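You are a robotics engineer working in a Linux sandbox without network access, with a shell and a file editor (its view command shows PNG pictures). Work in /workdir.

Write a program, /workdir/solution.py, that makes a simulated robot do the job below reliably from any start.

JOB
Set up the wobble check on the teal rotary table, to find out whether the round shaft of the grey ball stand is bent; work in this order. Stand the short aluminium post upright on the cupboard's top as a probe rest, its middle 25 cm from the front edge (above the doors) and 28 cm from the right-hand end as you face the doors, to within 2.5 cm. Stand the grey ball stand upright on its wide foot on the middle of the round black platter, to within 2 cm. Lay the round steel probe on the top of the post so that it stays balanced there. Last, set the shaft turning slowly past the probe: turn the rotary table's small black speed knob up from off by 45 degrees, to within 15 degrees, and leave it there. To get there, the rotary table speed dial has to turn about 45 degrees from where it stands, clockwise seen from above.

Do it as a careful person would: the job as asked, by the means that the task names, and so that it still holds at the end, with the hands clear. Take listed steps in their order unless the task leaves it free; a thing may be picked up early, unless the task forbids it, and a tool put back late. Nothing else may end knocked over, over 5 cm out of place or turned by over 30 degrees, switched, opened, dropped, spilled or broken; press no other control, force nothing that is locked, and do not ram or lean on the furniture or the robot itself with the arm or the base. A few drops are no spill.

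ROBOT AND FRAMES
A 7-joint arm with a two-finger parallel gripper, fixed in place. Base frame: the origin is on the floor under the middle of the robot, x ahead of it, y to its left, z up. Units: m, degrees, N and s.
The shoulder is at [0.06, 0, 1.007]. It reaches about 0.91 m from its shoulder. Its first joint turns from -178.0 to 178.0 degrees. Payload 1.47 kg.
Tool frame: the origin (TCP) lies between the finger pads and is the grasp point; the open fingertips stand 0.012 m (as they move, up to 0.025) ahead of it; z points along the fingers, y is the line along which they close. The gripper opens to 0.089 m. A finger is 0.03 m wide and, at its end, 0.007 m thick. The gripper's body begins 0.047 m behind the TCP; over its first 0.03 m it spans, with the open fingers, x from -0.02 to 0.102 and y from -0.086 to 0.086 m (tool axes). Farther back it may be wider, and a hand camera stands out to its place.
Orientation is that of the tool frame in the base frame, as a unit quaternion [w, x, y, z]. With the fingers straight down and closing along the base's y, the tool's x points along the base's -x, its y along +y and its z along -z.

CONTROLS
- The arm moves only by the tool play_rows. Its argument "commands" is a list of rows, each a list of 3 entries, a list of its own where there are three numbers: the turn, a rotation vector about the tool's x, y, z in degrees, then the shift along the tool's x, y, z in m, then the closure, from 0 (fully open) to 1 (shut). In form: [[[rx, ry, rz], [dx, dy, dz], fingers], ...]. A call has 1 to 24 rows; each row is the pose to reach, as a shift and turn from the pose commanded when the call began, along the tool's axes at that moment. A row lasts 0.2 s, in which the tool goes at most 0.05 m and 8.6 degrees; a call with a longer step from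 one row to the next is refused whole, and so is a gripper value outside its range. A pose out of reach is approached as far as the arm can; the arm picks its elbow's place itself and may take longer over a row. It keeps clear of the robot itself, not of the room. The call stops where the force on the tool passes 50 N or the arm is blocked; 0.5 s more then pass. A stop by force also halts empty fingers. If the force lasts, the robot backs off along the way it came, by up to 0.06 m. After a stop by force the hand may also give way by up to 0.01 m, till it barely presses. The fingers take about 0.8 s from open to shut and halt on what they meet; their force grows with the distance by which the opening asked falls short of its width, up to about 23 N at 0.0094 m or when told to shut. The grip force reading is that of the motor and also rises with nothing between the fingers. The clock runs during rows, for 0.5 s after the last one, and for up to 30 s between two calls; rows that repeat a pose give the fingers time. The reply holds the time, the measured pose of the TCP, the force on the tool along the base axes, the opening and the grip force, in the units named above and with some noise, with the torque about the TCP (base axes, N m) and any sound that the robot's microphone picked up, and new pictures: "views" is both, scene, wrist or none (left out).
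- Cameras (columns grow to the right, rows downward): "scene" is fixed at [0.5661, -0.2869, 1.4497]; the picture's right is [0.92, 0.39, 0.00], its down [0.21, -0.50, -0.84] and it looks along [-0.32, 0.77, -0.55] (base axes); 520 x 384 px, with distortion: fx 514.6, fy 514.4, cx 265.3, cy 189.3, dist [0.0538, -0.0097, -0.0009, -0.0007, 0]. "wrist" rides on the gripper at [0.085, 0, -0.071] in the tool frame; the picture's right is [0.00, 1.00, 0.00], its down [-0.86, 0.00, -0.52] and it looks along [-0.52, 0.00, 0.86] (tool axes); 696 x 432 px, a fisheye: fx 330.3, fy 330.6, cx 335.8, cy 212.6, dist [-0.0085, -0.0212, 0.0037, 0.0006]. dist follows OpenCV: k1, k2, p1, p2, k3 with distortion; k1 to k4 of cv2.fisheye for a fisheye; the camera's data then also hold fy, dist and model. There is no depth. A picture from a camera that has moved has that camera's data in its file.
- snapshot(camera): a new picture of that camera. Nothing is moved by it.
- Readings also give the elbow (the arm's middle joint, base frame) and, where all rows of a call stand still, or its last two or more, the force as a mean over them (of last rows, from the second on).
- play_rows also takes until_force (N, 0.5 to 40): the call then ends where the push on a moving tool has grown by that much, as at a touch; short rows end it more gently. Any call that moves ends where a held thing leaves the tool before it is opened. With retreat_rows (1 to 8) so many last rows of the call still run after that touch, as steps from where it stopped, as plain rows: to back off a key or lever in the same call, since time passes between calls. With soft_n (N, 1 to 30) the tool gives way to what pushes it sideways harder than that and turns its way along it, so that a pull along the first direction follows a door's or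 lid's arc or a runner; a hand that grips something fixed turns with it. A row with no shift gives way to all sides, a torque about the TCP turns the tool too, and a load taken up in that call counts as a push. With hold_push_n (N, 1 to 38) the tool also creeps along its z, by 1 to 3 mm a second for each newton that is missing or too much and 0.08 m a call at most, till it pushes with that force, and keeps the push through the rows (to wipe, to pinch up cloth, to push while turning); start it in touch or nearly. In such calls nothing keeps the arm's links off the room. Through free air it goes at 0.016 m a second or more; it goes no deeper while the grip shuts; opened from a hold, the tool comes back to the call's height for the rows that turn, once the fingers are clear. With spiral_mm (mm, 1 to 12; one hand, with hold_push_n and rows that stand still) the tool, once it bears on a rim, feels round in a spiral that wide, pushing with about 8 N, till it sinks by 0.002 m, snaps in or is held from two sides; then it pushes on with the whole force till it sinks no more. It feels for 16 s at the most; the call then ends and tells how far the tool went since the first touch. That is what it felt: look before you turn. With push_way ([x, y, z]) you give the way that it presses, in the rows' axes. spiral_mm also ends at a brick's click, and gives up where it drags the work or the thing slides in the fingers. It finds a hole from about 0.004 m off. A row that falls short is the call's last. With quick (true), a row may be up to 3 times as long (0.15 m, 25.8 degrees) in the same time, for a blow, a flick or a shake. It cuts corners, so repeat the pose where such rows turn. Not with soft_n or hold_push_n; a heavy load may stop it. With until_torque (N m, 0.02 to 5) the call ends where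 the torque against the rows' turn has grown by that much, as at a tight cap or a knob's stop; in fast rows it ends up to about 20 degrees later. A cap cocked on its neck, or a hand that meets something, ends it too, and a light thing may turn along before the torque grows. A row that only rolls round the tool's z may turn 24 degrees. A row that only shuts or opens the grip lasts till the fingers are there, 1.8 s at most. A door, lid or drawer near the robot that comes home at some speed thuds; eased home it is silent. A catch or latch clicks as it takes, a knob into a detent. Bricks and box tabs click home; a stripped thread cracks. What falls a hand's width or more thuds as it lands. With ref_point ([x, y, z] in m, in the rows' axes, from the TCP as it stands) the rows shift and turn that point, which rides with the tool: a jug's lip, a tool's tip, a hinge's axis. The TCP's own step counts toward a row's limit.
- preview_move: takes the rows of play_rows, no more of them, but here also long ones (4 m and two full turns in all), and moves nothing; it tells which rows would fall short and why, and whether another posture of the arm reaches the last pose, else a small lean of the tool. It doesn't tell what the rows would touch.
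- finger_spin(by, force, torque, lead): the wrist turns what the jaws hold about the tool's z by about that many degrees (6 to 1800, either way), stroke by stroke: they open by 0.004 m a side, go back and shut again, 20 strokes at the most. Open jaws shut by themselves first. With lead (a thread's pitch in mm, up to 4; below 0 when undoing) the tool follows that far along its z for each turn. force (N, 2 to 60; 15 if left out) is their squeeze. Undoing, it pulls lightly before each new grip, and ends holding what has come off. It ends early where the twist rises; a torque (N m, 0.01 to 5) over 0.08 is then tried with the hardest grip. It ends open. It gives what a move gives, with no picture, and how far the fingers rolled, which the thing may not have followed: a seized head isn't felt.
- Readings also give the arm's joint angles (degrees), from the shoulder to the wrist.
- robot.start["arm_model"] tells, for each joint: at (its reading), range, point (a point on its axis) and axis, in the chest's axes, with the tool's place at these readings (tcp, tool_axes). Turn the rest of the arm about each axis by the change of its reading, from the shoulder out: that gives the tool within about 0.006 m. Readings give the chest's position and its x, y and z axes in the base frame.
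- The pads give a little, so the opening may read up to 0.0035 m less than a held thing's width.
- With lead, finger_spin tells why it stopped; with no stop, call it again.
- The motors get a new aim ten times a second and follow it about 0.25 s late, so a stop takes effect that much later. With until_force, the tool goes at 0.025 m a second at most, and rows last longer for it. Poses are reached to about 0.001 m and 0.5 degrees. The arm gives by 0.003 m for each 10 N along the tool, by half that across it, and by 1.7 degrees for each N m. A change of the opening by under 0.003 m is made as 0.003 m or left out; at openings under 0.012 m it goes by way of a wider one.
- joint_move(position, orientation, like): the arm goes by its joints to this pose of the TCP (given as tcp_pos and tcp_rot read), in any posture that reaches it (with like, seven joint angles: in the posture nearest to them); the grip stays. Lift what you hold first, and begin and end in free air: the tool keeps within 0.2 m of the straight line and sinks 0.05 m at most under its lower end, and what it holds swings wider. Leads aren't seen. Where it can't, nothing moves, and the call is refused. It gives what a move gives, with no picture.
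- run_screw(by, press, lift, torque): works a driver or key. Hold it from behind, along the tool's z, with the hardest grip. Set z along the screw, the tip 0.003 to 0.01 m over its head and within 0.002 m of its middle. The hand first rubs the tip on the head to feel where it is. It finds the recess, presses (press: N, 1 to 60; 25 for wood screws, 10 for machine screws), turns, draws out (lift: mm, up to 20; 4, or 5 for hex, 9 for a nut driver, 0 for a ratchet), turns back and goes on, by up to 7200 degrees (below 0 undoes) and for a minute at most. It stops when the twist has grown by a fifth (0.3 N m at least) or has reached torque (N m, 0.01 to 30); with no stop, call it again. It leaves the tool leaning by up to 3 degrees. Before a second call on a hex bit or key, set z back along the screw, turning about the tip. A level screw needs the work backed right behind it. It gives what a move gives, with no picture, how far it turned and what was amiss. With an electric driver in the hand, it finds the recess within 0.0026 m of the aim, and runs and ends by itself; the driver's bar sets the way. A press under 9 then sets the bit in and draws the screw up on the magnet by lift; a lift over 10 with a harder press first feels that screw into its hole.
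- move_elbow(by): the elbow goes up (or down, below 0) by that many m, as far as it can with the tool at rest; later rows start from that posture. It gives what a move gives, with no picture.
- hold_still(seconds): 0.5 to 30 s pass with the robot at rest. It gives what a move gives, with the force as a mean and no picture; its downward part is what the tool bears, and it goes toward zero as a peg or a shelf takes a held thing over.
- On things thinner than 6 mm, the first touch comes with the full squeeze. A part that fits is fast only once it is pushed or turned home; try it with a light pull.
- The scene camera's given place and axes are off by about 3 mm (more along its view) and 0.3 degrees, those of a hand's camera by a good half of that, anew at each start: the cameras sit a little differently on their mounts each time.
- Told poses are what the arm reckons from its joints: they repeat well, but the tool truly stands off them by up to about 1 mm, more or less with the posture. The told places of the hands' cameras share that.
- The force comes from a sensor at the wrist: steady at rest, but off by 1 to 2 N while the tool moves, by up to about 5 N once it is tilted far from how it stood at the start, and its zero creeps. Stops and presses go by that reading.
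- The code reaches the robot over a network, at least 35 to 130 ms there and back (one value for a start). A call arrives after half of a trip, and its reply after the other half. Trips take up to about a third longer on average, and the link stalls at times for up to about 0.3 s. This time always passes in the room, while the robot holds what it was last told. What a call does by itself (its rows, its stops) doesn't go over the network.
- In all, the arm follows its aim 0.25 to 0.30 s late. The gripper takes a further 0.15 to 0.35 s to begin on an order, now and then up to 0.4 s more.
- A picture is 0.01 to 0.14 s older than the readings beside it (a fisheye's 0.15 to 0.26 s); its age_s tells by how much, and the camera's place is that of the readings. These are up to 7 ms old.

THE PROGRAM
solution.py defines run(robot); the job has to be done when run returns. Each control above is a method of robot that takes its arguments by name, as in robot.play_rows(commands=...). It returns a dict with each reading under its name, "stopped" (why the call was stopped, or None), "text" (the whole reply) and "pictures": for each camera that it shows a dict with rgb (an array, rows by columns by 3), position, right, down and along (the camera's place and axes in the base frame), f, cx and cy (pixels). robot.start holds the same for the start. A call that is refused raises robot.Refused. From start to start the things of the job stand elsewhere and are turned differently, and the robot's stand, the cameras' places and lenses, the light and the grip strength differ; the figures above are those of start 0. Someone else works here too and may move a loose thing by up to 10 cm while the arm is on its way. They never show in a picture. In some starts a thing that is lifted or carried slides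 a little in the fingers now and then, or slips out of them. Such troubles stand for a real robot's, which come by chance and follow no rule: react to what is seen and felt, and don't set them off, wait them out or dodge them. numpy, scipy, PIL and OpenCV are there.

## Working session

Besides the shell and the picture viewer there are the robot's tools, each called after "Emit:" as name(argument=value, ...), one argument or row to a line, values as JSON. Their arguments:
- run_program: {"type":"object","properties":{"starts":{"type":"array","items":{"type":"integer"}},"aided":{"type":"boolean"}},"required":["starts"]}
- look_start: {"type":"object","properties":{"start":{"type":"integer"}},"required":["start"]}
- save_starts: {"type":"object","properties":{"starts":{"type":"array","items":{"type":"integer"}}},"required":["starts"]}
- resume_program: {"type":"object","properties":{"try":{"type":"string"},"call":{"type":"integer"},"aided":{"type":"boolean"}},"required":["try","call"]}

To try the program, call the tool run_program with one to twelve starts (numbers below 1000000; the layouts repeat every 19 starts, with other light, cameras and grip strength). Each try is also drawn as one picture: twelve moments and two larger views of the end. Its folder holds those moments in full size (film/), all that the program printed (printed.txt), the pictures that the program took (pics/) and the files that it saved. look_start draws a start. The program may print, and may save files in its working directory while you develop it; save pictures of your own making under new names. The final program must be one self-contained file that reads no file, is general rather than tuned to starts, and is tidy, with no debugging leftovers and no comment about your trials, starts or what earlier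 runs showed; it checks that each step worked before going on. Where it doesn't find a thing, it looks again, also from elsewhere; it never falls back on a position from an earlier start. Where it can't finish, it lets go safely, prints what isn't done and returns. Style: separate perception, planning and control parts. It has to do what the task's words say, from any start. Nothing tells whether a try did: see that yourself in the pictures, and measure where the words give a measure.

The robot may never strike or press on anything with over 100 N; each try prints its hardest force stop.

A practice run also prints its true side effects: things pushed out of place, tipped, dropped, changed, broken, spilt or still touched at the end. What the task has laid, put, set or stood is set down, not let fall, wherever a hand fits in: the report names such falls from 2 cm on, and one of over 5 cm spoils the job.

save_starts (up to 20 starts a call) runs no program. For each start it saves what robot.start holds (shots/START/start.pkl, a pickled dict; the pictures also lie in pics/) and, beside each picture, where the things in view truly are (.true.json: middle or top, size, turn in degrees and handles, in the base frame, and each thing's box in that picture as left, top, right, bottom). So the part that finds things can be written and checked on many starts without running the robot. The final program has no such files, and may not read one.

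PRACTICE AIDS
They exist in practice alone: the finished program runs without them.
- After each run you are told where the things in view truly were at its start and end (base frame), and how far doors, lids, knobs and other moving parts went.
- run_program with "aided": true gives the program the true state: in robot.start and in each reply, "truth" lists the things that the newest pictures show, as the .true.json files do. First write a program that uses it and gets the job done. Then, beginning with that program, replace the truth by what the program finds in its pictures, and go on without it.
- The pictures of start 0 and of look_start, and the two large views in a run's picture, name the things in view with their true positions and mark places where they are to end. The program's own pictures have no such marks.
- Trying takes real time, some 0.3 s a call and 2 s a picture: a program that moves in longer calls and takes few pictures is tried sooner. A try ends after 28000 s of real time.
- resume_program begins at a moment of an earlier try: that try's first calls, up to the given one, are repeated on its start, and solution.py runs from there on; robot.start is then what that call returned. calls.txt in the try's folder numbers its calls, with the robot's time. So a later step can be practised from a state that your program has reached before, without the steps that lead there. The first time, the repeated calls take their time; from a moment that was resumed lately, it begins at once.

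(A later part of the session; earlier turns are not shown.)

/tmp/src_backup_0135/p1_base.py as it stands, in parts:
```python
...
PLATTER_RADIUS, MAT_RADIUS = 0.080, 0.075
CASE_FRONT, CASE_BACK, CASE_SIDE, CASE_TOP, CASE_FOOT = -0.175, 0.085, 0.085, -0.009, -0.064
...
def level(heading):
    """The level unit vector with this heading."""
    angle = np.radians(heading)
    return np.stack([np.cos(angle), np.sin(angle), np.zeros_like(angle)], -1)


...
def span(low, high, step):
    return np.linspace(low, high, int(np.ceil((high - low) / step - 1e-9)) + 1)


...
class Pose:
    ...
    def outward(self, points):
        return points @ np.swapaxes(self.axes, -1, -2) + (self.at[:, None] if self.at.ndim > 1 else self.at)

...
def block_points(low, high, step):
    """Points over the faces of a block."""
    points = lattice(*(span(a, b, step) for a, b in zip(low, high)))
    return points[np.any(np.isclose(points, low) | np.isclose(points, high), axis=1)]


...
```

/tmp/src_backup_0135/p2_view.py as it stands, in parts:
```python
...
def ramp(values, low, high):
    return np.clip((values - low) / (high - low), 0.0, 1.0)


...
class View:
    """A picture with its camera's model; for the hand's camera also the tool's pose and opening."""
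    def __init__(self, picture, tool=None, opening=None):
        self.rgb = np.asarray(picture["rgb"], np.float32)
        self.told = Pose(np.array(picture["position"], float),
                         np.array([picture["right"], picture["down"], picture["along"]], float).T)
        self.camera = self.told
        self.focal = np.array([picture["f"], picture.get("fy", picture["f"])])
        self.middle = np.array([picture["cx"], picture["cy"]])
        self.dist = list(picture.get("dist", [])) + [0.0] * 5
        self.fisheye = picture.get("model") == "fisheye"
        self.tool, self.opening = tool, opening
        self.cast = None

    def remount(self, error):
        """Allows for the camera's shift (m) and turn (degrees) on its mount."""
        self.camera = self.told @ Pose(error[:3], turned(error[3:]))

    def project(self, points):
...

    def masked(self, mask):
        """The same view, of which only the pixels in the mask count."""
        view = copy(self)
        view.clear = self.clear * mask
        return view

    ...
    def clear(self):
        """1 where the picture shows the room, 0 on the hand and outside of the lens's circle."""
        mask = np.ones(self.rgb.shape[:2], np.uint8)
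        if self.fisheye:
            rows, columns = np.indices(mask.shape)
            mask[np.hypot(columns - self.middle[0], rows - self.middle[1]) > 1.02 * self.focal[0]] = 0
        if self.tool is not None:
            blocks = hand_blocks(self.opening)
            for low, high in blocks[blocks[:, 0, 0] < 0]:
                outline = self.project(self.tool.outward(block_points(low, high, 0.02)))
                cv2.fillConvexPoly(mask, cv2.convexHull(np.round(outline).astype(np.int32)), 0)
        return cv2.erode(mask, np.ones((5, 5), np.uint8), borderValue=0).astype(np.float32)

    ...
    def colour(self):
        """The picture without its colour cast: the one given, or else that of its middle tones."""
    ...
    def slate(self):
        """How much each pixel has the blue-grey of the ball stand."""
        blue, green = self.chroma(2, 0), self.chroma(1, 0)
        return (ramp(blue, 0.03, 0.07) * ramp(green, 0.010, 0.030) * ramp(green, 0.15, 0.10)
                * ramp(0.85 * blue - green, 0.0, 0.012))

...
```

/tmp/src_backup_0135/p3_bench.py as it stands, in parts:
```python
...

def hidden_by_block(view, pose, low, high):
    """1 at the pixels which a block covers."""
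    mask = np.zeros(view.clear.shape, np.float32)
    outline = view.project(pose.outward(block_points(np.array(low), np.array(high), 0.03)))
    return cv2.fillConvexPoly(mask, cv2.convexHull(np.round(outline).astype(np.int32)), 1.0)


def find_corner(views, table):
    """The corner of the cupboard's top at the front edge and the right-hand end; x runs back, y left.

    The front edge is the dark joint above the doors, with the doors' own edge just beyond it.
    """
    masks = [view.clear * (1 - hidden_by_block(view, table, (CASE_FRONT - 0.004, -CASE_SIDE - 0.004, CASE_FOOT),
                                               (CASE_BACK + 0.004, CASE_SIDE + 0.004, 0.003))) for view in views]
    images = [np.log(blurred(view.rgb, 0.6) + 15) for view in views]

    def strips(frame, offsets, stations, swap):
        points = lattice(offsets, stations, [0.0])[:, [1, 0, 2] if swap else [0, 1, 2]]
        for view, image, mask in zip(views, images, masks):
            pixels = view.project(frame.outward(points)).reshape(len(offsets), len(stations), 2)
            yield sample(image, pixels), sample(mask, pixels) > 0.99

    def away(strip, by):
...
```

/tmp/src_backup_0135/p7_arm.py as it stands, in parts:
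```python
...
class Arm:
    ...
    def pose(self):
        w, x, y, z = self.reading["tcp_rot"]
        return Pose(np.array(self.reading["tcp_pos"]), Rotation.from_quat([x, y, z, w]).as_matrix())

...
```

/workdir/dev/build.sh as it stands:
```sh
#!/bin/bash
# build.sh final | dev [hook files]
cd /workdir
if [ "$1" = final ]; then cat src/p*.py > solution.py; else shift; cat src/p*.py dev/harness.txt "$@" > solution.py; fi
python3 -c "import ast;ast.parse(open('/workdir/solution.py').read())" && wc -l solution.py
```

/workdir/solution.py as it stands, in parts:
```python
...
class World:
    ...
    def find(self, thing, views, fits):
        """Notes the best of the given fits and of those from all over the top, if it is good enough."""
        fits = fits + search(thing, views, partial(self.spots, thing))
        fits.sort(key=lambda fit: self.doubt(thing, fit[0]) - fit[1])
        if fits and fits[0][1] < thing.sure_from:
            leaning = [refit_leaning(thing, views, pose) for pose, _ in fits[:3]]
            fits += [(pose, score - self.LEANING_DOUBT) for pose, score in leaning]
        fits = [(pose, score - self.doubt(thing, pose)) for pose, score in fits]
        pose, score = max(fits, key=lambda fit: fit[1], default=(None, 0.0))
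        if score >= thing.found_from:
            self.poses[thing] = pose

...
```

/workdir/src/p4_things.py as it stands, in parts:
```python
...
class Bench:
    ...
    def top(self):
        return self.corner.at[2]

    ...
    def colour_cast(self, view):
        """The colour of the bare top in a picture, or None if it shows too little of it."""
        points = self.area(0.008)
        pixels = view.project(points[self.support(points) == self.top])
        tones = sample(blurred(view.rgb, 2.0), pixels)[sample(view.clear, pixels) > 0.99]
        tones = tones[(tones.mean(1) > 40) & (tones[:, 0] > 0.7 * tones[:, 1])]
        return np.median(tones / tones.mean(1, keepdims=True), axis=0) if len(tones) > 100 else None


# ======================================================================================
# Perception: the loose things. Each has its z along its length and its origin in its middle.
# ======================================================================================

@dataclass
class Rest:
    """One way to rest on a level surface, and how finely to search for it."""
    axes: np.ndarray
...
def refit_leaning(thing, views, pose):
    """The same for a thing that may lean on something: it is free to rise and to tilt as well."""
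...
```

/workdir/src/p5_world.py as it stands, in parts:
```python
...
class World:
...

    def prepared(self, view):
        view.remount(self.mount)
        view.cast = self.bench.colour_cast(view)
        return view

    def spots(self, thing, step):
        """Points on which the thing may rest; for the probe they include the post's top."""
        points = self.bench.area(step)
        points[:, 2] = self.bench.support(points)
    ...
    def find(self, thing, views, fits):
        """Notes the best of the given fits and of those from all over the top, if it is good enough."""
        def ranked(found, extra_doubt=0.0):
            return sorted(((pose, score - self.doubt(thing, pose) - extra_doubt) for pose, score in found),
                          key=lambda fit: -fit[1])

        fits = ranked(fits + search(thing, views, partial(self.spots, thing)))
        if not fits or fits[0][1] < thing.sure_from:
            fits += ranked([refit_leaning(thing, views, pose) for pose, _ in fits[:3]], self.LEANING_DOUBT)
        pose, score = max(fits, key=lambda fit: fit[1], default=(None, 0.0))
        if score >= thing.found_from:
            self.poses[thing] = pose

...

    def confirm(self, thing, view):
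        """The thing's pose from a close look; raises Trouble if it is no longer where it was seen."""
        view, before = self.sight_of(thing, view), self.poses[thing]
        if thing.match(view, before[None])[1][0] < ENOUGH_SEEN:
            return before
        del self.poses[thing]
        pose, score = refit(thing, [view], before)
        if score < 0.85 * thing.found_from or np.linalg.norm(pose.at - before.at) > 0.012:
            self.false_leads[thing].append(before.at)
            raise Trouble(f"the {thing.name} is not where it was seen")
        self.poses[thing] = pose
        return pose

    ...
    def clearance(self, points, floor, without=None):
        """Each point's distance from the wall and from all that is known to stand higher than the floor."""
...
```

```bash
cd /workdir; python3 - <<'EOF'
def sub(p,a,b):
    s=open(p).read(); assert s.count(a)==1,(p,a,s.count(a)); open(p,'w').write(s.replace(a,b))
sub('src/p2_view.py','''        self.tool, self.opening = tool, opening
        self.cast = None
''','''        self.picture, self.tool, self.opening = picture, tool, opening
        self.cast, self.off_mat = None, 1.0     # known once the bench is
''')
sub('src/p2_view.py','''                * ramp(0.85 * blue - green, 0.0, 0.012))''','''                * ramp(0.85 * blue - green, 0.0, 0.012) * self.off_mat)''')
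sub('src/p4_things.py','''if len(tones) > 100 else None
''','''if len(tones) > 100 else None

    def off_mat(self, view):
        """0 at the pixels that show the platter's black mat, which is a little bluish; 1 at all others."""
        over_mat = covered_by(view, self.table.outward(MAT_RADIUS * level(span(0, 345, 15)))) * view.clear > 0
        if over_mat.sum() < 50:
            return 1.0
        brightness = view.colour.mean(2) + 1
        return np.where(over_mat, ramp(brightness / np.median(brightness[over_mat]), 1.3, 1.7), 1.0)
''')
sub('src/p3_bench.py','''def hidden_by_block(view, pose, low, high):
    """1 at the pixels which a block covers."""
    mask = np.zeros(view.clear.shape, np.float32)
    outline = view.project(pose.outward(block_points(np.array(low), np.array(high), 0.03)))
    return cv2.fillConvexPoly(mask, cv2.convexHull(np.round(outline).astype(np.int32)), 1.0)


''','')
sub('src/p3_bench.py','''    masks = [view.clear * (1 - hidden_by_block(view, table, (CASE_FRONT - 0.004, -CASE_SIDE - 0.004, CASE_FOOT),
                                               (CASE_BACK + 0.004, CASE_SIDE + 0.004, 0.003))) for view in views]
''','''    case = table.outward(block_points((CASE_FRONT - 0.004, -CASE_SIDE - 0.004, CASE_FOOT),
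                                      (CASE_BACK + 0.004, CASE_SIDE + 0.004, 0.003), 0.03))
    masks = [view.clear * (1 - view.covered_by(case)) for view in views]
''')
sub('src/p4_things.py','covered_by(view, self.table','view.covered_by(self.table')
sub('src/p2_view.py','''    def masked(self, mask):''','''    def covered_by(self, points):
        """1 at the pixels within the outline of these points, 0 at all others."""
        outline = cv2.convexHull(np.round(self.project(points)).astype(np.int32))
        return cv2.fillConvexPoly(np.zeros(self.rgb.shape[:2], np.float32), outline, 1.0)

    def masked(self, mask):''')
sub('src/p2_view.py','''                outline = self.project(self.tool.outward(block_points(low, high, 0.02)))
                cv2.fillConvexPoly(mask, cv2.convexHull(np.round(outline).astype(np.int32)), 0)
''','''                mask[self.covered_by(self.tool.outward(block_points(low, high, 0.02))) > 0] = 0
''')
sub('src/p5_world.py','''    def prepared(self, view):
        view.remount(self.mount)
        view.cast = self.bench.colour_cast(view)
        return view
''','''    def prepared(self, view):
        """The view anew, with all that the bench tells about the camera's mounting and the colours."""
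        view = View(view.picture, view.tool, view.opening)
        view.remount(self.mount)
        view.cast = self.bench.colour_cast(view)
        view.off_mat = self.bench.off_mat(view)
        return view
''')
sub('src/p5_world.py','''            fits += ranked([refit_leaning(thing, views, pose) for pose, _ in fits[:3]], self.LEANING_DOUBT)''',
'''            leaning = [refit_leaning(thing, views, pose) for pose, _ in fits[:3]]
            fits += ranked([fit for fit in leaning if self.is_propped(thing, fit[0])], self.LEANING_DOUBT)''')
sub('src/p5_world.py','''    def confirm(self, thing, view):''','''    def is_propped(self, thing, pose):
        """Whether the thing touches something that stands on the top."""
        return self.clearance(pose.outward(thing.shell), self.bench.top, thing).min() < 0.006

    def confirm(self, thing, view):''')
EOF
OMP_NUM_THREADS=1 python3 dev/t28.py 018_start42:18:1 018_start42:22:2 012_start26:14:1 018_start45:10:1 2>&1 | cut -c1-250
```

```text
018_start42:18:1 11 s {'post': ([0.525, 0.351, 0.861], [0.0, 0.0, 1.0]), 'ball stand': ([0.522, 0.221, 0.916], [0.0, 0.0, 1.0]), 'probe': ([0.357, 0.391, 0.829], [0.71, 0.71, 0.0])}
  pick [0.522 0.221 0.933] [100.   0.  -0.] w 0.054 grip [0.    0.    0.017] place [0.524 0.22  0.933] [100.   0.  -0.] h 0.975
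  pick [0.522 0.221 0.933] [80.  0. -0.] w 0.054 grip [0.    0.    0.017] place [0.524 0.22  0.933] [80.  0. -0.] h 0.975
  time 1.5
      lean probe [0.467 0.529 0.829] [-0.07  1.    0.  ] -> [0.465 0.525 0.841] [-0.03  0.99  0.14] 0.47
      lean probe [0.395 0.525 0.829] [0.04 1.   0.  ] -> [0.397 0.527 0.84 ] [0.05 0.98 0.17] 0.42
      lean probe [0.638 0.148 0.829] [0.27 0.96 0.  ] -> [0.629 0.156 0.841] [ 0.28  0.96 -0.02] 0.39
018_start42:22:2 10 s {'post': ([0.525, 0.351, 0.861], [0.0, 0.0, 1.0]), 'ball stand': ([0.522, 0.221, 0.916], [0.0, 0.0, 1.0])}
      lean ball stand [0.505 0.299 0.903] [ 0.42 -0.88 -0.23] -> [0.514 0.308 0.858] [ 0.39 -0.04 -0.92] 0.74
      lean ball stand [0.504 0.309 0.906] [0. 0. 1.] -> [0.501 0.32  0.904] [-0.11  0.56  0.82] 0.86
      lean ball stand [0.52  0.292 0.851] [0. 0. 1.] -> [0.495 0.309 0.906] [-0.34  0.03  0.94] 0.69
012_start26:14:1 14 s {'post': ([0.526, 0.351, 0.86], [0.0, 0.0, 1.0]), 'ball stand': ([0.501, 0.32, 0.904], [-0.11, 0.56, 0.82]), 'probe': ([0.401, 0.401, 0.828], [-0.23, 0.97, 0.0])}
  pick [0.499 0.33  0.935] [102.   0.   0.] w 0.054 grip [ 0.002 -0.01   0.031] place [0.521 0.212 0.946] [70. 35. -0.] h 0.998
  pick [0.499 0.33  0.935] [102.   0.   0.] w 0.054 grip [ 0.002 -0.01   0.031] place [0.526 0.211 0.946] [100.  35.  -0.] h 0.998
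  time 1.9
      lean ball stand [0.49  0.344 0.838] [-0.04  0.97 -0.23] -> [0.49  0.342 0.847] [-0.1   0.98  0.15] 0.64
      lean ball stand [0.499 0.339 0.85 ] [0. 0. 1.] -> [0.49  0.343 0.853] [-0.06  0.98  0.21] 0.64
      lean ball stand [0.501 0.337 0.85 ] [0. 0. 1.] -> [0.49  0.343 0.854] [-0.06  0.97  0.21] 0.64
018_start45:10:1 14 s {'post': ([0.528, 0.351, 0.859], [0.0, 0.0, 1.0]), 'ball stand': ([0.49, 0.344, 0.838], [-0.04, 0.97, -0.23]), 'probe': ([0.42, 0.406, 0.827], [-0.24, 0.97, 0.0])}
  time 1.4
```

```bash
cd /workdir; dev/build.sh dev
```

```text
1661 solution.py
```

Emit:
run_program(
  starts=[400,401,402,403,404,405,406,407,408,409,410,411],
)

```text
start 400: the program ran to its end; ended at 181 s after 91 calls; force stops 0; side effects: none; picture: runs/019_start400/film.png
truly, at the start (base frame, m): short aluminium post middle [0.492, 0.263, 0.924], turned -111.0 degrees; side cupboard top top [0.506, 0.77, 0.82], turned -90.0 degrees; grey ball stand middle [0.455, 0.423, 0.851], turned -155.0 degrees; platter top top [0.525, 0.27, 0.884], turned 180.0 degrees; steel probe middle [0.363, 0.45, 0.828], turned 12.0 degrees; short post top top [0.492, 0.263, 0.964], turned -123.0 degrees; rotary table speed dial middle [0.4, 0.27, 0.887], turned to 0.0 degrees (shut 0.0, open 180.0)
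truly, at the end (base frame, m): short aluminium post middle [0.527, 0.401, 0.86], turned -90.0 degrees; side cupboard top top [0.506, 0.77, 0.82], turned -90.0 degrees; grey ball stand middle [0.525, 0.27, 0.915], turned -170.0 degrees; platter top top [0.525, 0.27, 0.884], turned -180.0 degrees; steel probe middle [0.529, 0.4, 0.908], turned 90.0 degrees; short post top top [0.527, 0.401, 0.9], turned -102.0 degrees; rotary table speed dial middle [0.4, 0.27, 0.887], turned to 44.6 degrees (shut 0.0, open 180.0); rotary table platter middle [0.525, 0.27, 0.88], turned to 0.1 degrees (shut 0.0, open 360.0); rotary table middle [0.48, 0.27, 0.847], turned -180.0 degrees; rotary table plug middle [0.738, 0.41, 0.95], turned -90.0 degrees; rotary table cord middle [0.681, 0.354, 0.845]; charger plug middle [0.738, 0.55, 0.95], turned -90.0 degrees; right charger spring contact middle [0.396, 0.562, 0.844], slid to -0.0 (shut 0.0, open 0.003); battery charger middle [0.42, 0.59, 0.833], turned -180.0 degrees; charger cord middle [0.623, 0.58, 0.84]; left charger spring contact middle [0.396, 0.618, 0.844], slid to -0.0 (shut 0.0, open 0.003)
truly, parts that move: rotary table speed dial turns from 0 (shut) to 180 (open) degrees: 0 at the start, 0 to 44.6 on the way, 44.6 at the end; rotary table platter turns from 0 (shut) to 360 (open) degrees: 0 at the start, 0 to 0.9 on the way, 0.1 at the end; right charger spring contact slides from 0 (shut) to 3 (open) mm: -0 at the start, -0 to -0 on the way, -0 at the end; left charger spring contact slides from 0 (shut) to 3 (open) mm: -0 at the start, -0 to -0 on the way, -0 at the end
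The wobble check is set up.; real 198; 0 slips

start 401: the program ran to its end; ended at 175 s after 90 calls; force stops 0; side effects: none; picture: runs/019_start401/film.png
truly, at the start (base frame, m): short aluminium post middle [0.499, 0.292, 0.924], turned 34.0 degrees; side cupboard top top [0.506, 0.77, 0.82], turned -90.0 degrees; grey ball stand middle [0.441, 0.408, 0.851], turned 159.0 degrees; platter top top [0.525, 0.27, 0.884], turned 180.0 degrees; steel probe middle [0.35, 0.45, 0.828], turned -90.0 degrees; short post top top [0.499, 0.292, 0.964], turned 22.0 degrees; rotary table speed dial middle [0.4, 0.27, 0.887], turned to 0.0 degrees (shut 0.0, open 180.0); rotary table platter middle [0.525, 0.27, 0.88], turned to -0.0 degrees (shut 0.0, open 360.0); rotary table middle [0.48, 0.27, 0.847], turned 180.0 degrees
truly, at the end (base frame, m): short aluminium post middle [0.524, 0.398, 0.86], turned 0.0 degrees; side cupboard top top [0.506, 0.77, 0.82], turned -90.0 degrees; grey ball stand middle [0.525, 0.265, 0.915], turned 145.0 degrees; platter top top [0.525, 0.27, 0.884], turned 180.0 degrees; steel probe middle [0.523, 0.396, 0.908], turned -90.0 degrees; short post top top [0.524, 0.398, 0.9], turned -12.0 degrees; rotary table speed dial middle [0.4, 0.27, 0.887], turned to 45.7 degrees (shut 0.0, open 180.0); rotary table platter middle [0.525, 0.27, 0.88], turned to -0.1 degrees (shut 0.0, open 360.0); rotary table middle [0.48, 0.27, 0.847], turned 180.0 degrees; rotary table plug middle [0.738, 0.41, 0.95], turned -90.0 degrees; rotary table cord middle [0.681, 0.354, 0.845]; charger plug middle [0.738, 0.55, 0.95], turned -90.0 degrees; right charger spring contact middle [0.396, 0.562, 0.844], slid to -0.0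 (shut 0.0, open 0.003); battery charger middle [0.42, 0.59, 0.833], turned 180.0 degrees; charger cord middle [0.624, 0.58, 0.84]; left charger spring contact middle [0.397, 0.618, 0.844], slid to -0.0 (shut 0.0, open 0.003)
truly, parts that move: rotary table speed dial turns from 0 (shut) to 180 (open) degrees: 0 at the start, 0 to 45.9 on the way, 45.7 at the end; rotary table platter turns from 0 (shut) to 360 (open) degrees: -0 at the start, -0.1 to 0.5 on the way, -0.1 at the end; right charger spring contact slides from 0 (shut) to 3 (open) mm: -0 at the start, -0 to -0 on the way, -0 at the end; left charger spring contact slides from 0 (shut) to 3 (open) mm: -0 at the start, -0 to -0 on the way, -0 at the end
The wobble check is set up.; real 195; 0 slips

start 402: the program ran to its end; ended at 174 s after 91 calls; force stops 0; side effects: none; picture: runs/019_start402/film.png
truly, at the start (base frame, m): short aluminium post middle [0.508, 0.158, 0.924], turned -2.0 degrees; side cupboard top top [0.506, 0.67, 0.82], turned -90.0 degrees; grey ball stand middle [0.453, 0.362, 0.851], turned 97.0 degrees; platter top top [0.525, 0.17, 0.884], turned 180.0 degrees; steel probe middle [0.36, 0.331, 0.828], turned 55.0 degrees; short post top top [0.508, 0.158, 0.964], turned -14.0 degrees; rotary table speed dial middle [0.4, 0.17, 0.887], turned to 0.0 degrees (shut 0.0, open 180.0); rotary table platter middle [0.525, 0.17, 0.88], turned to 0.0 degrees (shut 0.0, open 360.0); rotary table middle [0.48, 0.17, 0.847], turned 180.0 degrees
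truly, at the end (base frame, m): short aluminium post middle [0.526, 0.301, 0.86], turned 0.0 degrees; side cupboard top top [0.506, 0.67, 0.82], turned -90.0 degrees; grey ball stand middle [0.524, 0.171, 0.915], turned 66.0 degrees; platter top top [0.525, 0.17, 0.884], turned 180.0 degrees; steel probe middle [0.527, 0.301, 0.908], turned 90.0 degrees; short post top top [0.526, 0.301, 0.9], turned -12.0 degrees; rotary table speed dial middle [0.4, 0.17, 0.887], turned to 44.7 degrees (shut 0.0, open 180.0); rotary table platter middle [0.525, 0.17, 0.88], turned to -0.4 degrees (shut 0.0, open 360.0); rotary table middle [0.48, 0.17, 0.847], turned 180.0 degrees; rotary table plug middle [0.738, 0.31, 0.95], turned -90.0 degrees; rotary table cord middle [0.681, 0.254, 0.845]; right charger spring contact middle [0.396, 0.462, 0.844], slid to -0.0 (shut 0.0, open 0.003); charger plug middle [0.738, 0.45, 0.95], turned -90.0 degrees; battery charger middle [0.42, 0.49, 0.833], turned -180.0 degrees; charger cord middle [0.623, 0.48, 0.84]; left charger spring contact middle [0.396, 0.518, 0.844], slid to -0.0 (shut 0.0, open 0.003)
truly, parts that move: rotary table speed dial turns from 0 (shut) to 180 (open) degrees: 0 at the start, 0 to 44.7 on the way, 44.7 at the end; rotary table platter turns from 0 (shut) to 360 (open) degrees: 0 at the start, -0.5 to 0 on the way, -0.4 at the end; left charger spring contact slides from 0 (shut) to 3 (open) mm: -0 at the start, -0 to -0 on the way, -0 at the end; right charger spring contact slides from 0 (shut) to 3 (open) mm: -0 at the start, -0 to -0 on the way, -0 at the end; right side cupboard door turns from 0 (shut) to 108 (open) degrees: 0 at the start, 0 to 0 on the way, 0 at the end
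The wobble check is set up.; real 198; 0 slips

start 403: the program ran to its end; ended at 173 s after 91 calls; force stops 0; side effects: none; picture: runs/019_start403/film.png
truly, at the start (base frame, m): short aluminium post middle [0.527, 0.255, 0.924], turned -138.0 degrees; side cupboard top top [0.506, 0.72, 0.82], turned -90.0 degrees; grey ball stand middle [0.456, 0.362, 0.851], turned -107.0 degrees; platter top top [0.525, 0.22, 0.884], turned 180.0 degrees; steel probe middle [0.358, 0.389, 0.828], turned 44.0 degrees; short post top top [0.527, 0.255, 0.964], turned -150.0 degrees; rotary table speed dial middle [0.4, 0.22, 0.887], turned to 0.0 degrees (shut 0.0, open 180.0); rotary table platter middle [0.525, 0.22, 0.88], turned to -0.0 degrees (shut 0.0, open 360.0); rotary table middle [0.48, 0.22, 0.847], turned 180.0 degrees
truly, at the end (base frame, m): short aluminium post middle [0.525, 0.352, 0.86], turned -90.0 degrees; side cupboard top top [0.506, 0.72, 0.82], turned -90.0 degrees; grey ball stand middle [0.525, 0.221, 0.915], turned -122.0 degrees; platter top top [0.525, 0.22, 0.884], turned -180.0 degrees; steel probe middle [0.525, 0.351, 0.908], turned 90.0 degrees; short post top top [0.525, 0.352, 0.9], turned -102.0 degrees; rotary table speed dial middle [0.4, 0.22, 0.887], turned to 44.5 degrees (shut 0.0, open 180.0); rotary table platter middle [0.525, 0.22, 0.88], turned to 0.1 degrees (shut 0.0, open 360.0); rotary table middle [0.48, 0.22, 0.847], turned 180.0 degrees; rotary table plug middle [0.738, 0.36, 0.95], turned -90.0 degrees; rotary table cord middle [0.681, 0.304, 0.845]; right charger spring contact middle [0.396, 0.512, 0.844], slid to -0.0 (shut 0.0, open 0.003); charger plug middle [0.738,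 0.5, 0.95], turned -90.0 degrees; battery charger middle [0.42, 0.54, 0.833], turned 180.0 degrees; charger cord middle [0.624, 0.53, 0.84]; left charger spring contact middle [0.397, 0.568, 0.844], slid to -0.0 (shut 0.0, open 0.003)
truly, parts that move: rotary table speed dial turns from 0 (shut) to 180 (open) degrees: 0 at the start, 0 to 44.5 on the way, 44.5 at the end; rotary table platter turns from 0 (shut) to 360 (open) degrees: -0 at the start, -0.4 to 0.1 on the way, 0.1 at the end; right charger spring contact slides from 0 (shut) to 3 (open) mm: -0 at the start, -0 to -0 on the way, -0 at the end; left charger spring contact slides from 0 (shut) to 3 (open) mm: -0 at the start, -0 to -0 on the way, -0 at the end; right side cupboard door turns from 0 (shut) to 108 (open) degrees: 0 at the start, 0 to 0 on the way, 0 at the end
The wobble check is set up.; real 195; 0 slips

start 404: the program ran to its end; ended at 199 s after 101 calls; force stops 0; side effects: none; picture: runs/019_start404/film.png
truly, at the start (base frame, m): short aluminium post middle [0.485, 0.247, 0.924], turned 90.0 degrees; side cupboard top top [0.506, 0.72, 0.82], turned -90.0 degrees; grey ball stand middle [0.404, 0.366, 0.851], turned 18.0 degrees; platter top top [0.525, 0.22, 0.884], turned 180.0 degrees; steel probe middle [0.34, 0.381, 0.828], turned 81.0 degrees; short post top top [0.485, 0.247, 0.964], turned 78.0 degrees; rotary table speed dial middle [0.4, 0.22, 0.887], turned to 0.0 degrees (shut 0.0, open 180.0); rotary table platter middle [0.525, 0.22, 0.88], turned to -0.0 degrees (shut 0.0, open 360.0); rotary table middle [0.48, 0.22, 0.847], turned 180.0 degrees
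truly, at the end (base frame, m): short aluminium post middle [0.524, 0.349, 0.86], turned 90.0 degrees; side cupboard top top [0.506, 0.72, 0.82], turned -90.0 degrees; grey ball stand middle [0.525, 0.217, 0.915], turned 4.0 degrees; platter top top [0.525, 0.22, 0.884], turned -180.0 degrees; steel probe middle [0.523, 0.344, 0.908], turned 90.0 degrees; short post top top [0.524, 0.349, 0.9], turned 78.0 degrees; rotary table speed dial middle [0.4, 0.22, 0.887], turned to 44.7 degrees (shut 0.0, open 180.0); rotary table platter middle [0.525, 0.22, 0.88], turned to 0.1 degrees (shut 0.0, open 360.0); rotary table middle [0.48, 0.22, 0.847], turned 180.0 degrees; rotary table plug middle [0.738, 0.36, 0.95], turned -90.0 degrees; rotary table cord middle [0.681, 0.304, 0.845]; charger plug middle [0.738, 0.5, 0.95], turned -90.0 degrees; right charger spring contact middle [0.396, 0.512, 0.844], slid to -0.0 (shut 0.0, open 0.003); battery charger middle [0.42, 0.54, 0.833], turned 180.0 degrees; charger cord middle [0.624, 0.53, 0.84]; left charger spring contact middle [0.397, 0.568, 0.844], slid to -0.0 (shut 0.0, open 0.003)
truly, parts that move: rotary table speed dial turns from 0 (shut) to 180 (open) degrees: 0 at the start, 0 to 44.7 on the way, 44.7 at the end; rotary table platter turns from 0 (shut) to 360 (open) degrees: -0 at the start, -0.1 to 0.3 on the way, 0.1 at the end; right charger spring contact slides from 0 (shut) to 3 (open) mm: -0 at the start, -0 to -0 on the way, -0 at the end; left charger spring contact slides from 0 (shut) to 3 (open) mm: -0 at the start, -0 to -0 on the way, -0 at the end; right side cupboard door turns from 0 (shut) to 108 (open) degrees: 0 at the start, 0 to 0 on the way, 0 at the end
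probe is not where it was seen.; The wobble check is set up.; real 222; 0 slips

start 405: the program ran to its end; ended at 177 s after 91 calls; force stops 0; side effects: none; picture: runs/019_start405/film.png
truly, at the start (base frame, m): short aluminium post middle [0.513, 0.244, 0.924], turned -17.0 degrees; side cupboard top top [0.506, 0.72, 0.82], turned -90.0 degrees; grey ball stand middle [0.479, 0.436, 0.851], turned -13.0 degrees; platter top top [0.525, 0.22, 0.884], turned 180.0 degrees; steel probe middle [0.352, 0.413, 0.828], turned -4.0 degrees; short post top top [0.513, 0.244, 0.964], turned -29.0 degrees; rotary table speed dial middle [0.4, 0.22, 0.887], turned to 0.0 degrees (shut 0.0, open 180.0); rotary table platter middle [0.525, 0.22, 0.88], turned to -0.0 degrees (shut 0.0, open 360.0); rotary table middle [0.48, 0.22, 0.847], turned 180.0 degrees; rotary table plug middle [0.738, 0.36, 0.95], turned -90.0 degrees; rotary table cord middle [0.681, 0.304, 0.845]
truly, at the end (base frame, m): short aluminium post middle [0.525, 0.352, 0.86], turned 0.0 degrees; side cupboard top top [0.506, 0.72, 0.82], turned -90.0 degrees; grey ball stand middle [0.525, 0.22, 0.915], turned -28.0 degrees; platter top top [0.525, 0.22, 0.884], turned 178.0 degrees; steel probe middle [0.527, 0.35, 0.908], turned 90.0 degrees; short post top top [0.525, 0.352, 0.9], turned -12.0 degrees; rotary table speed dial middle [0.4, 0.22, 0.887], turned to 45.3 degrees (shut 0.0, open 180.0); rotary table platter middle [0.525, 0.22, 0.88], turned to -1.7 degrees (shut 0.0, open 360.0); rotary table middle [0.48, 0.22, 0.847], turned 180.0 degrees; rotary table plug middle [0.738, 0.36, 0.95], turned -90.0 degrees; rotary table cord middle [0.681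, 0.304, 0.845]; charger plug middle [0.738, 0.5, 0.95], turned -90.0 degrees; right charger spring contact middle [0.396, 0.512, 0.844], slid to -0.0 (shut 0.0, open 0.003); battery charger middle [0.42, 0.54, 0.833], turned 180.0 degrees; charger cord middle [0.624, 0.53, 0.84]; left charger spring contact middle [0.397, 0.568, 0.844], slid to -0.0 (shut 0.0, open 0.003)
truly, parts that move: rotary table speed dial turns from 0 (shut) to 180 (open) degrees: 0 at the start, 0 to 45.3 on the way, 45.3 at the end; rotary table platter turns from 0 (shut) to 360 (open) degrees: -0 at the start, -2.1 to -0 on the way, -1.7 at the end; right charger spring contact slides from 0 (shut) to 3 (open) mm: -0 at the start, -0 to -0 on the way, -0 at the end; left charger spring contact slides from 0 (shut) to 3 (open) mm: -0 at the start, -0 to -0 on the way, -0 at the end
The wobble check is set up.; real 205; 0 slips

start 406: the program ran to its end; ended at 244 s after 120 calls; force stops 0; side effects: none; picture: runs/019_start406/film.png
truly, at the start (base frame, m): short aluminium post middle [0.579, 0.227, 0.924], turned 111.0 degrees; side cupboard top top [0.506, 0.72, 0.82], turned -90.0 degrees; grey ball stand middle [0.494, 0.42, 0.851], turned -73.0 degrees; platter top top [0.525, 0.22, 0.884], turned 180.0 degrees; steel probe middle [0.4, 0.401, 0.828], turned -76.0 degrees; short post top top [0.579, 0.227, 0.964], turned 99.0 degrees; rotary table speed dial middle [0.4, 0.22, 0.887], turned to 0.0 degrees (shut 0.0, open 180.0); rotary table platter middle [0.525, 0.22, 0.88], turned to -0.0 degrees (shut 0.0, open 360.0); rotary table middle [0.48, 0.22, 0.847], turned 180.0 degrees
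truly, at the end (base frame, m): short aluminium post middle [0.524, 0.348, 0.86], turned 91.0 degrees; side cupboard top top [0.506, 0.72, 0.82], turned -90.0 degrees; grey ball stand middle [0.525, 0.217, 0.915], turned -87.0 degrees; platter top top [0.525, 0.22, 0.884], turned 180.0 degrees; steel probe middle [0.522, 0.346, 0.908], turned -90.0 degrees; short post top top [0.524, 0.348, 0.9], turned 79.0 degrees; rotary table speed dial middle [0.4, 0.22, 0.887], turned to 44.9 degrees (shut 0.0, open 180.0); rotary table platter middle [0.525, 0.22, 0.88], turned to -0.3 degrees (shut 0.0, open 360.0); rotary table middle [0.48, 0.22, 0.847], turned 180.0 degrees; rotary table plug middle [0.738, 0.36, 0.95], turned -90.0 degrees; rotary table cord middle [0.681, 0.304, 0.845]; charger plug middle [0.738, 0.5, 0.95], turned -90.0 degrees; right charger spring contact middle [0.396, 0.512, 0.844], slid to -0.0 (shut 0.0, open 0.003); battery charger middle [0.42, 0.54, 0.833], turned 180.0 degrees; charger cord middle [0.624, 0.53, 0.84]; left charger spring contact middle [0.397, 0.568, 0.844], slid to -0.0 (shut 0.0, open 0.003)
truly, parts that move: rotary table speed dial turns from 0 (shut) to 180 (open) degrees: 0 at the start, 0 to 45.1 on the way, 44.9 at the end; rotary table platter turns from 0 (shut) to 360 (open) degrees: -0 at the start, -0.3 to -0 on the way, -0.3 at the end; right charger spring contact slides from 0 (shut) to 3 (open) mm: -0 at the start, -0 to -0 on the way, -0 at the end; left charger spring contact slides from 0 (shut) to 3 (open) mm: -0 at the start, -0 to -0 on the way, -0 at the end
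probe is not where it was seen.; The wobble check is set up.; real 255; 1 slips

start 407: the program ran to its end; ended at 210 s after 109 calls; force stops 0; side effects: none; picture: runs/019_start407/film.png
truly, at the start (base frame, m): short aluminium post middle [0.497, 0.219, 0.924], turned -72.0 degrees; side cupboard top top [0.506, 0.72, 0.82], turned -90.0 degrees; grey ball stand middle [0.457, 0.398, 0.851], turned -79.0 degrees; platter top top [0.525, 0.22, 0.884], turned 180.0 degrees; steel probe middle [0.392, 0.39, 0.828], turned 101.0 degrees; short post top top [0.497, 0.219, 0.964], turned -84.0 degrees; rotary table speed dial middle [0.4, 0.22, 0.887], turned to 0.0 degrees (shut 0.0, open 180.0); rotary table platter middle [0.525, 0.22, 0.88], turned to 0.0 degrees (shut 0.0, open 360.0)
truly, at the end (base frame, m): short aluminium post middle [0.527, 0.349, 0.86], turned -90.0 degrees; side cupboard top top [0.506, 0.72, 0.82], turned -90.0 degrees; grey ball stand middle [0.526, 0.219, 0.915], turned -94.0 degrees; platter top top [0.525, 0.22, 0.884], turned -180.0 degrees; steel probe middle [0.527, 0.347, 0.908], turned 90.0 degrees; short post top top [0.527, 0.349, 0.9], turned -102.0 degrees; rotary table speed dial middle [0.4, 0.22, 0.887], turned to 44.7 degrees (shut 0.0, open 180.0); rotary table platter middle [0.525, 0.22, 0.88], turned to 0.2 degrees (shut 0.0, open 360.0); rotary table middle [0.48, 0.22, 0.847], turned 180.0 degrees; rotary table plug middle [0.738, 0.36, 0.95], turned -90.0 degrees; rotary table cord middle [0.681, 0.304, 0.845]; charger plug middle [0.738, 0.5, 0.95], turned -90.0 degrees; battery charger middle [0.42, 0.54, 0.833], turned 180.0 degrees; charger cord middle [0.624, 0.53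, 0.84]
truly, parts that move: rotary table speed dial turns from 0 (shut) to 180 (open) degrees: 0 at the start, 0 to 44.8 on the way, 44.7 at the end; rotary table platter turns from 0 (shut) to 360 (open) degrees: 0 at the start, -0.1 to 0.2 on the way, 0.2 at the end; right charger spring contact slides from 0 (shut) to 3 (open) mm: -0 at the start, -0 to -0 on the way, -0 at the end; left charger spring contact slides from 0 (shut) to 3 (open) mm: -0 at the start, -0 to -0 on the way, -0 at the end; right side cupboard door turns from 0 (shut) to 108 (open) degrees: 0 at the start, 0 to 0 on the way, 0 at the end
The wobble check is set up.; real 226; 1 slips

start 408: the program ran to its end; ended at 181 s after 91 calls; force stops 0; side effects: none; picture: runs/019_start408/film.png
truly, at the start (base frame, m): short aluminium post middle [0.522, 0.154, 0.924], turned -53.0 degrees; grey ball stand middle [0.446, 0.327, 0.851], turned 107.0 degrees; platter top top [0.525, 0.17, 0.884], turned 180.0 degrees; steel probe middle [0.371, 0.333, 0.828], turned 110.0 degrees; short post top top [0.522, 0.154, 0.964], turned -65.0 degrees; rotary table speed dial middle [0.4, 0.17, 0.887], turned to 0.0 degrees (shut 0.0, open 180.0); battery charger middle [0.42, 0.49, 0.833], turned 180.0 degrees; white rechargeable battery middle [0.37, 0.622, 0.831], turned 180.0 degrees; white rechargeable battery middle [0.37, 0.662, 0.831], turned 180.0 degrees
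truly, at the end (base frame, m): short aluminium post middle [0.527, 0.298, 0.86], turned -1.0 degrees; side cupboard top top [0.506, 0.67, 0.82], turned -90.0 degrees; grey ball stand middle [0.527, 0.17, 0.915], turned 76.0 degrees; platter top top [0.525, 0.17, 0.884], turned 178.0 degrees; steel probe middle [0.527, 0.3, 0.908], turned 90.0 degrees; short post top top [0.527, 0.298, 0.9], turned -13.0 degrees; rotary table speed dial middle [0.4, 0.17, 0.887], turned to 45.9 degrees (shut 0.0, open 180.0); rotary table platter middle [0.525, 0.17, 0.88], turned to -1.7 degrees (shut 0.0, open 360.0); rotary table middle [0.48, 0.17, 0.847], turned 180.0 degrees; rotary table plug middle [0.738, 0.31, 0.95], turned -90.0 degrees; rotary table cord middle [0.681, 0.254, 0.845]; charger plug middle [0.738, 0.45, 0.95], turned -90.0 degrees; right charger spring contact middle [0.396, 0.462, 0.844], slid to -0.0 (shut 0.0, open 0.003); battery charger middle [0.42, 0.49, 0.833], turned 180.0 degrees; charger cord middle [0.624, 0.48, 0.84]; left charger spring contact middle [0.396, 0.518, 0.844], slid to -0.0 (shut 0.0, open 0.003)
truly, parts that move: rotary table speed dial turns from 0 (shut) to 180 (open) degrees: 0 at the start, 0 to 45.9 on the way, 45.9 at the end; rotary table platter turns from 0 (shut) to 360 (open) degrees: 0 at the start, -1.7 to 0 on the way, -1.7 at the end; left charger spring contact slides from 0 (shut) to 3 (open) mm: -0 at the start, -0 to -0 on the way, -0 at the end; right charger spring contact slides from 0 (shut) to 3 (open) mm: -0 at the start, -0 to -0 on the way, -0 at the end; right side cupboard door turns from 0 (shut) to 108 (open) degrees: 0 at the start, 0 to 0 on the way, 0 at the end
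The wobble check is set up.; real 201; 0 slips

start 409: the program ran to its end; ended at 193 s after 101 calls; force stops 0; side effects: none; picture: runs/019_start409/film.png
truly, at the start (base frame, m): short aluminium post middle [0.519, 0.277, 0.924], turned 84.0 degrees; side cupboard top top [0.506, 0.72, 0.82], turned -90.0 degrees; grey ball stand middle [0.462, 0.382, 0.851], turned -148.0 degrees; platter top top [0.525, 0.22, 0.884], turned 180.0 degrees; steel probe middle [0.384, 0.402, 0.828], turned -86.0 degrees; short post top top [0.519, 0.277, 0.964], turned 72.0 degrees; rotary table speed dial middle [0.4, 0.22, 0.887], turned to 0.0 degrees (shut 0.0, open 180.0); rotary table platter middle [0.525, 0.22, 0.88], turned to -0.0 degrees (shut 0.0, open 360.0); rotary table middle [0.48, 0.22, 0.847], turned 180.0 degrees
truly, at the end (base frame, m): short aluminium post middle [0.527, 0.351, 0.86], turned 90.0 degrees; side cupboard top top [0.506, 0.72, 0.82], turned -90.0 degrees; grey ball stand middle [0.526, 0.221, 0.915], turned -163.0 degrees; platter top top [0.525, 0.22, 0.884], turned 179.0 degrees; steel probe middle [0.529, 0.349, 0.908], turned -90.0 degrees; short post top top [0.527, 0.351, 0.9], turned 78.0 degrees; rotary table speed dial middle [0.4, 0.22, 0.887], turned to 45.2 degrees (shut 0.0, open 180.0); rotary table platter middle [0.525, 0.22, 0.88], turned to -1.3 degrees (shut 0.0, open 360.0); rotary table middle [0.48, 0.22, 0.847], turned 180.0 degrees; rotary table plug middle [0.738, 0.36, 0.95], turned -90.0 degrees; rotary table cord middle [0.681, 0.304, 0.845]; charger plug middle [0.738, 0.5, 0.95], turned -90.0 degrees; right charger spring contact middle [0.396, 0.512, 0.844], slid to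 -0.0 (shut 0.0, open 0.003); battery charger middle [0.42, 0.54, 0.833], turned 180.0 degrees; charger cord middle [0.624, 0.53, 0.84]; left charger spring contact middle [0.397, 0.568, 0.844], slid to -0.0 (shut 0.0, open 0.003)
truly, parts that move: rotary table speed dial turns from 0 (shut) to 180 (open) degrees: 0 at the start, 0 to 45.2 on the way, 45.2 at the end; rotary table platter turns from 0 (shut) to 360 (open) degrees: -0 at the start, -1.3 to -0 on the way, -1.3 at the end; right charger spring contact slides from 0 (shut) to 3 (open) mm: -0 at the start, -0 to -0 on the way, -0 at the end; left charger spring contact slides from 0 (shut) to 3 (open) mm: -0 at the start, -0 to -0 on the way, -0 at the end; right side cupboard door turns from 0 (shut) to 108 (open) degrees: 0 at the start, 0 to 0 on the way, 0 at the end
No picture from one place: the rob; No picture from one place: the rob; ball stand is not where it was see; The wobble check is set up.; real 199; 0 slips

start 410: the program ran to its end; ended at 175 s after 90 calls; force stops 0; side effects: none; picture: runs/019_start410/film.png
truly, at the start (base frame, m): short aluminium post middle [0.5, 0.263, 0.924], turned 147.0 degrees; grey ball stand middle [0.439, 0.352, 0.851], turned 84.0 degrees; platter top top [0.525, 0.22, 0.884], turned 180.0 degrees; steel probe middle [0.315, 0.389, 0.828], turned 145.0 degrees; short post top top [0.5, 0.263, 0.964], turned 135.0 degrees; rotary table speed dial middle [0.4, 0.22, 0.887], turned to 0.0 degrees (shut 0.0, open 180.0); right charger spring contact middle [0.396, 0.512, 0.844], slid to -0.0 (shut 0.0, open 0.003); left charger spring contact middle [0.397, 0.568, 0.844], slid to -0.0 (shut 0.0, open 0.003)
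truly, at the end (base frame, m): short aluminium post middle [0.525, 0.352, 0.86], turned -180.0 degrees; side cupboard top top [0.506, 0.72, 0.82], turned -90.0 degrees; grey ball stand middle [0.524, 0.221, 0.915], turned 69.0 degrees; platter top top [0.525, 0.22, 0.884], turned -180.0 degrees; steel probe middle [0.523, 0.353, 0.908], turned 90.0 degrees; short post top top [0.525, 0.352, 0.9], turned 168.0 degrees; rotary table speed dial middle [0.4, 0.22, 0.887], turned to 45.3 degrees (shut 0.0, open 180.0); rotary table platter middle [0.525, 0.22, 0.88], turned to 0.1 degrees (shut 0.0, open 360.0); rotary table middle [0.48, 0.22, 0.847], turned 180.0 degrees; rotary table plug middle [0.738, 0.36, 0.95], turned -90.0 degrees; rotary table cord middle [0.681, 0.304, 0.845]; right charger spring contact middle [0.396, 0.512, 0.844], slid to -0.0 (shut 0.0, open 0.003); charger plug middle [0.738, 0.5, 0.95], turned -90.0 degrees; battery charger middle [0.42, 0.54, 0.833], turned 180.0 degrees; charger cord middle [0.624, 0.53, 0.84]; left charger spring contact middle [0.397, 0.568, 0.844], slid to -0.0 (shut 0.0, open 0.003)
truly, parts that move: rotary table speed dial turns from 0 (shut) to 180 (open) degrees: 0 at the start, 0 to 45.4 on the way, 45.3 at the end; right charger spring contact slides from 0 (shut) to 3 (open) mm: -0 at the start, -0 to -0 on the way, -0 at the end; left charger spring contact slides from 0 (shut) to 3 (open) mm: -0 at the start, -0 to -0 on the way, -0 at the end; rotary table platter turns from 0 (shut) to 360 (open) degrees: -0 at the start, -0.3 to 0.2 on the way, 0.1 at the end; right side cupboard door turns from 0 (shut) to 108 (open) degrees: 0 at the start, 0 to 0 on the way, 0 at the end
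The wobble check is set up.; real 192; 0 slips

start 411: the program ran to its end; ended at 182 s after 91 calls; force stops 0; side effects: none; picture: runs/019_start411/film.png
truly, at the start (base frame, m): short aluminium post middle [0.522, 0.246, 0.924], turned 132.0 degrees; side cupboard top top [0.506, 0.72, 0.82], turned -90.0 degrees; grey ball stand middle [0.482, 0.429, 0.851], turned -77.0 degrees; platter top top [0.525, 0.22, 0.884], turned 180.0 degrees; steel probe middle [0.368, 0.394, 0.828], turned 13.0 degrees; short post top top [0.522, 0.246, 0.964], turned 120.0 degrees; rotary table speed dial middle [0.4, 0.22, 0.887], turned to 0.0 degrees (shut 0.0, open 180.0); rotary table platter middle [0.525, 0.22, 0.88], turned to -0.0 degrees (shut 0.0, open 360.0); rotary table middle [0.48, 0.22, 0.847], turned 180.0 degrees
truly, at the end (base frame, m): short aluminium post middle [0.526, 0.35, 0.86], turned 180.0 degrees; side cupboard top top [0.506, 0.72, 0.82], turned -90.0 degrees; grey ball stand middle [0.525, 0.218, 0.915], turned -92.0 degrees; platter top top [0.525, 0.22, 0.884], turned -180.0 degrees; steel probe middle [0.528, 0.346, 0.908], turned 90.0 degrees; short post top top [0.526, 0.35, 0.9], turned 168.0 degrees; rotary table speed dial middle [0.4, 0.22, 0.887], turned to 46.5 degrees (shut 0.0, open 180.0); rotary table platter middle [0.525, 0.22, 0.88], turned to 0.4 degrees (shut 0.0, open 360.0); rotary table middle [0.48, 0.22, 0.847], turned 180.0 degrees; rotary table plug middle [0.738, 0.36, 0.95], turned -90.0 degrees; rotary table cord middle [0.681, 0.304, 0.845]; charger plug middle [0.738, 0.5, 0.95], turned -90.0 degrees; right charger spring contact middle [0.396, 0.512, 0.844], slid to -0.0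 (shut 0.0, open 0.003); battery charger middle [0.42, 0.54, 0.833], turned 180.0 degrees; charger cord middle [0.624, 0.53, 0.84]; left charger spring contact middle [0.397, 0.568, 0.844], slid to -0.0 (shut 0.0, open 0.003)
truly, parts that move: rotary table speed dial turns from 0 (shut) to 180 (open) degrees: 0 at the start, 0 to 46.6 on the way, 46.5 at the end; rotary table platter turns from 0 (shut) to 360 (open) degrees: -0 at the start, -0.1 to 0.4 on the way, 0.4 at the end; right charger spring contact slides from 0 (shut) to 3 (open) mm: -0 at the start, -0 to -0 on the way, -0 at the end; left charger spring contact slides from 0 (shut) to 3 (open) mm: -0 at the start, -0 to -0 on the way, -0 at the end
The wobble check is set up.; real 198; 0 slips
```

```bash
cd /workdir; head -24 runs/019_start409/log.txt | cut -c1-260; grep -l "No picture" runs/01[2-9]*/log.txt; grep -h "not where" -B4 runs/019_start40[469]/log.txt | cut -c1-200
```

```text
1 fly<views_from<learn_bench<survey<work t4.3 p[0.626,0.1885,1.0741] a[101.0,25.0,-0.0] F[0.2,0.1,0.3] w0.0888 q[6,24,3,71,24,86,-94]   
2 SNAP 0 view<views_from<learn_bench<survey<work 
3 joint_move fly<views_from<learn_bench<survey<work REFUSED it found no way there; nothing moved
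No picture from one place: the robot refused: it found no way there; nothing moved.
4 joint_move fly<views_from<learn_bench<survey<work REFUSED it found no way there; nothing moved
No picture from one place: the robot refused: it found no way there; nothing moved.
5 fly<views_from<learn_bench<survey<work t10.1 p[0.5786,0.2026,1.111] a[-89.0,30.0,0.0] F[0.5,0.6,0.2] w0.0888 q[47,36,-27,50,-13,109,109]   
6 SNAP 1 view<views_from<learn_bench<survey<work 
      table [0.5261 0.2194 0.8819] -0.1 mount [ 0.0013  0.0021  0.0003 -0.1513  0.104  -0.013 ]
      corner [0.2769 0.0696 0.8179] -0.1 goal [0.5272 0.3494 0.8179]
      search post 22s [0.52,0.276,0.922] ax[0.0,0.0,1.0] 0.78 | [0.664,0.278,0.838] ax[0.11,0.99,0.0] 0.39 | [0.664,0.278,0.838] ax[0.1,0.99,0.0] 0.39
      found post [0.52,0.276,0.922] ax[0.0,0.0,1.0]
      search ball stand 11s [0.463,0.382,0.849] ax[0.0,0.0,1.0] 0.83 | [0.463,0.382,0.849] ax[0.0,0.0,1.0] 0.83 | [0.463,0.382,0.849] ax[0.0,0.0,1.0] 0.83
      found ball stand [0.463,0.382,0.849] ax[0.0,0.0,1.0]
      search probe 16s [0.393,0.386,0.826] ax[-0.11,0.99,0.0] 0.84 | [0.392,0.392,0.826] ax[-0.1,0.99,0.0] 0.78 | [0.676,0.317,0.826] ax[0.31,0.95,0.0] 0.51
      found probe [0.393,0.386,0.826] ax[-0.11,0.99,0.0]
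7 preview every row is in reach
8 move<take<bring<work t26.7 p[0.5243,0.27,1.0624] a[71.0,2.0,0.0] F[-0.6,0.0,0.2] w0.0701 q[41,10,-13,89,4,79,-43]   
9 move<take<bring<work t27.7 p[0.5203,0.2767,1.0591] a[83.0,-0.0,-0.0] F[-0.1,-0.1,0.3] w0.0701 q[41,12,-12,87,2,81,-54]   
10 SNAP 2 view<look<take<bring<work 
      refit post [0.52,0.275,0.922] ax[0.0,0.0,1.0] 0.80
11 move<take<bring<work t29.5 p[0.5198,0.2754,0.9924] a[84.0,-0.0,-0.0] F[-0.3,0.3,0.2] w0.0701 q[41,12,-11,98,2,70,-54]   
12 SNAP 3 view<look<take<bring<work 
      refit post [0.52,0.274,0.922] ax[0.0,0.0,1.0] 0.73
runs/014_start114/log.txt
runs/019_start409/log.txt
      refit probe [0.339,0.382,0.83] ax[0.13,0.99,0.0] 0.95
55 move<take<bring<work t118.0 p[0.339,0.3822,0.8723] a[83.0,0.0,0.0] F[0.0,0.3,0.1] w0.0464 q[49,7,5,125,-1,48,-28]   
56 SNAP 13 view<look<take<bring<work 
      refit probe [0.337,0.382,0.83] ax[-0.41,0.91,0.0] 0.10
Trouble: the probe is not where it was seen.
--
      refit probe [0.399,0.405,0.831] ax[-0.24,0.97,0.0] 0.97
56 move<take<bring<work t124.5 p[0.3976,0.4061,0.8731] a[104.0,0.0,-0.0] F[0.5,0.0,-0.2] w0.0458 q[53,17,-3,112,1,51,-54]   
57 SNAP 13 view<look<take<bring<work 
      refit probe [0.397,0.394,0.831] ax[-0.65,0.76,0.0] 0.13
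Trouble: the probe is not where it was seen.
--
      refit ball stand [0.464,0.381,0.849] ax[0.0,0.0,1.0] 0.94
33 move<take<bring<work t72.2 p[0.4624,0.3811,0.9131] a[130.0,-0.0,-0.0] F[0.2,0.2,0.0] w0.0547 q[54,19,-11,102,4,59,-89]   
34 SNAP 7 view<look<take<bring<work 
      refit ball stand [0.51,0.412,0.849] ax[0.0,0.0,1.0] 0.73
Trouble: the ball stand is not where it was seen.
```

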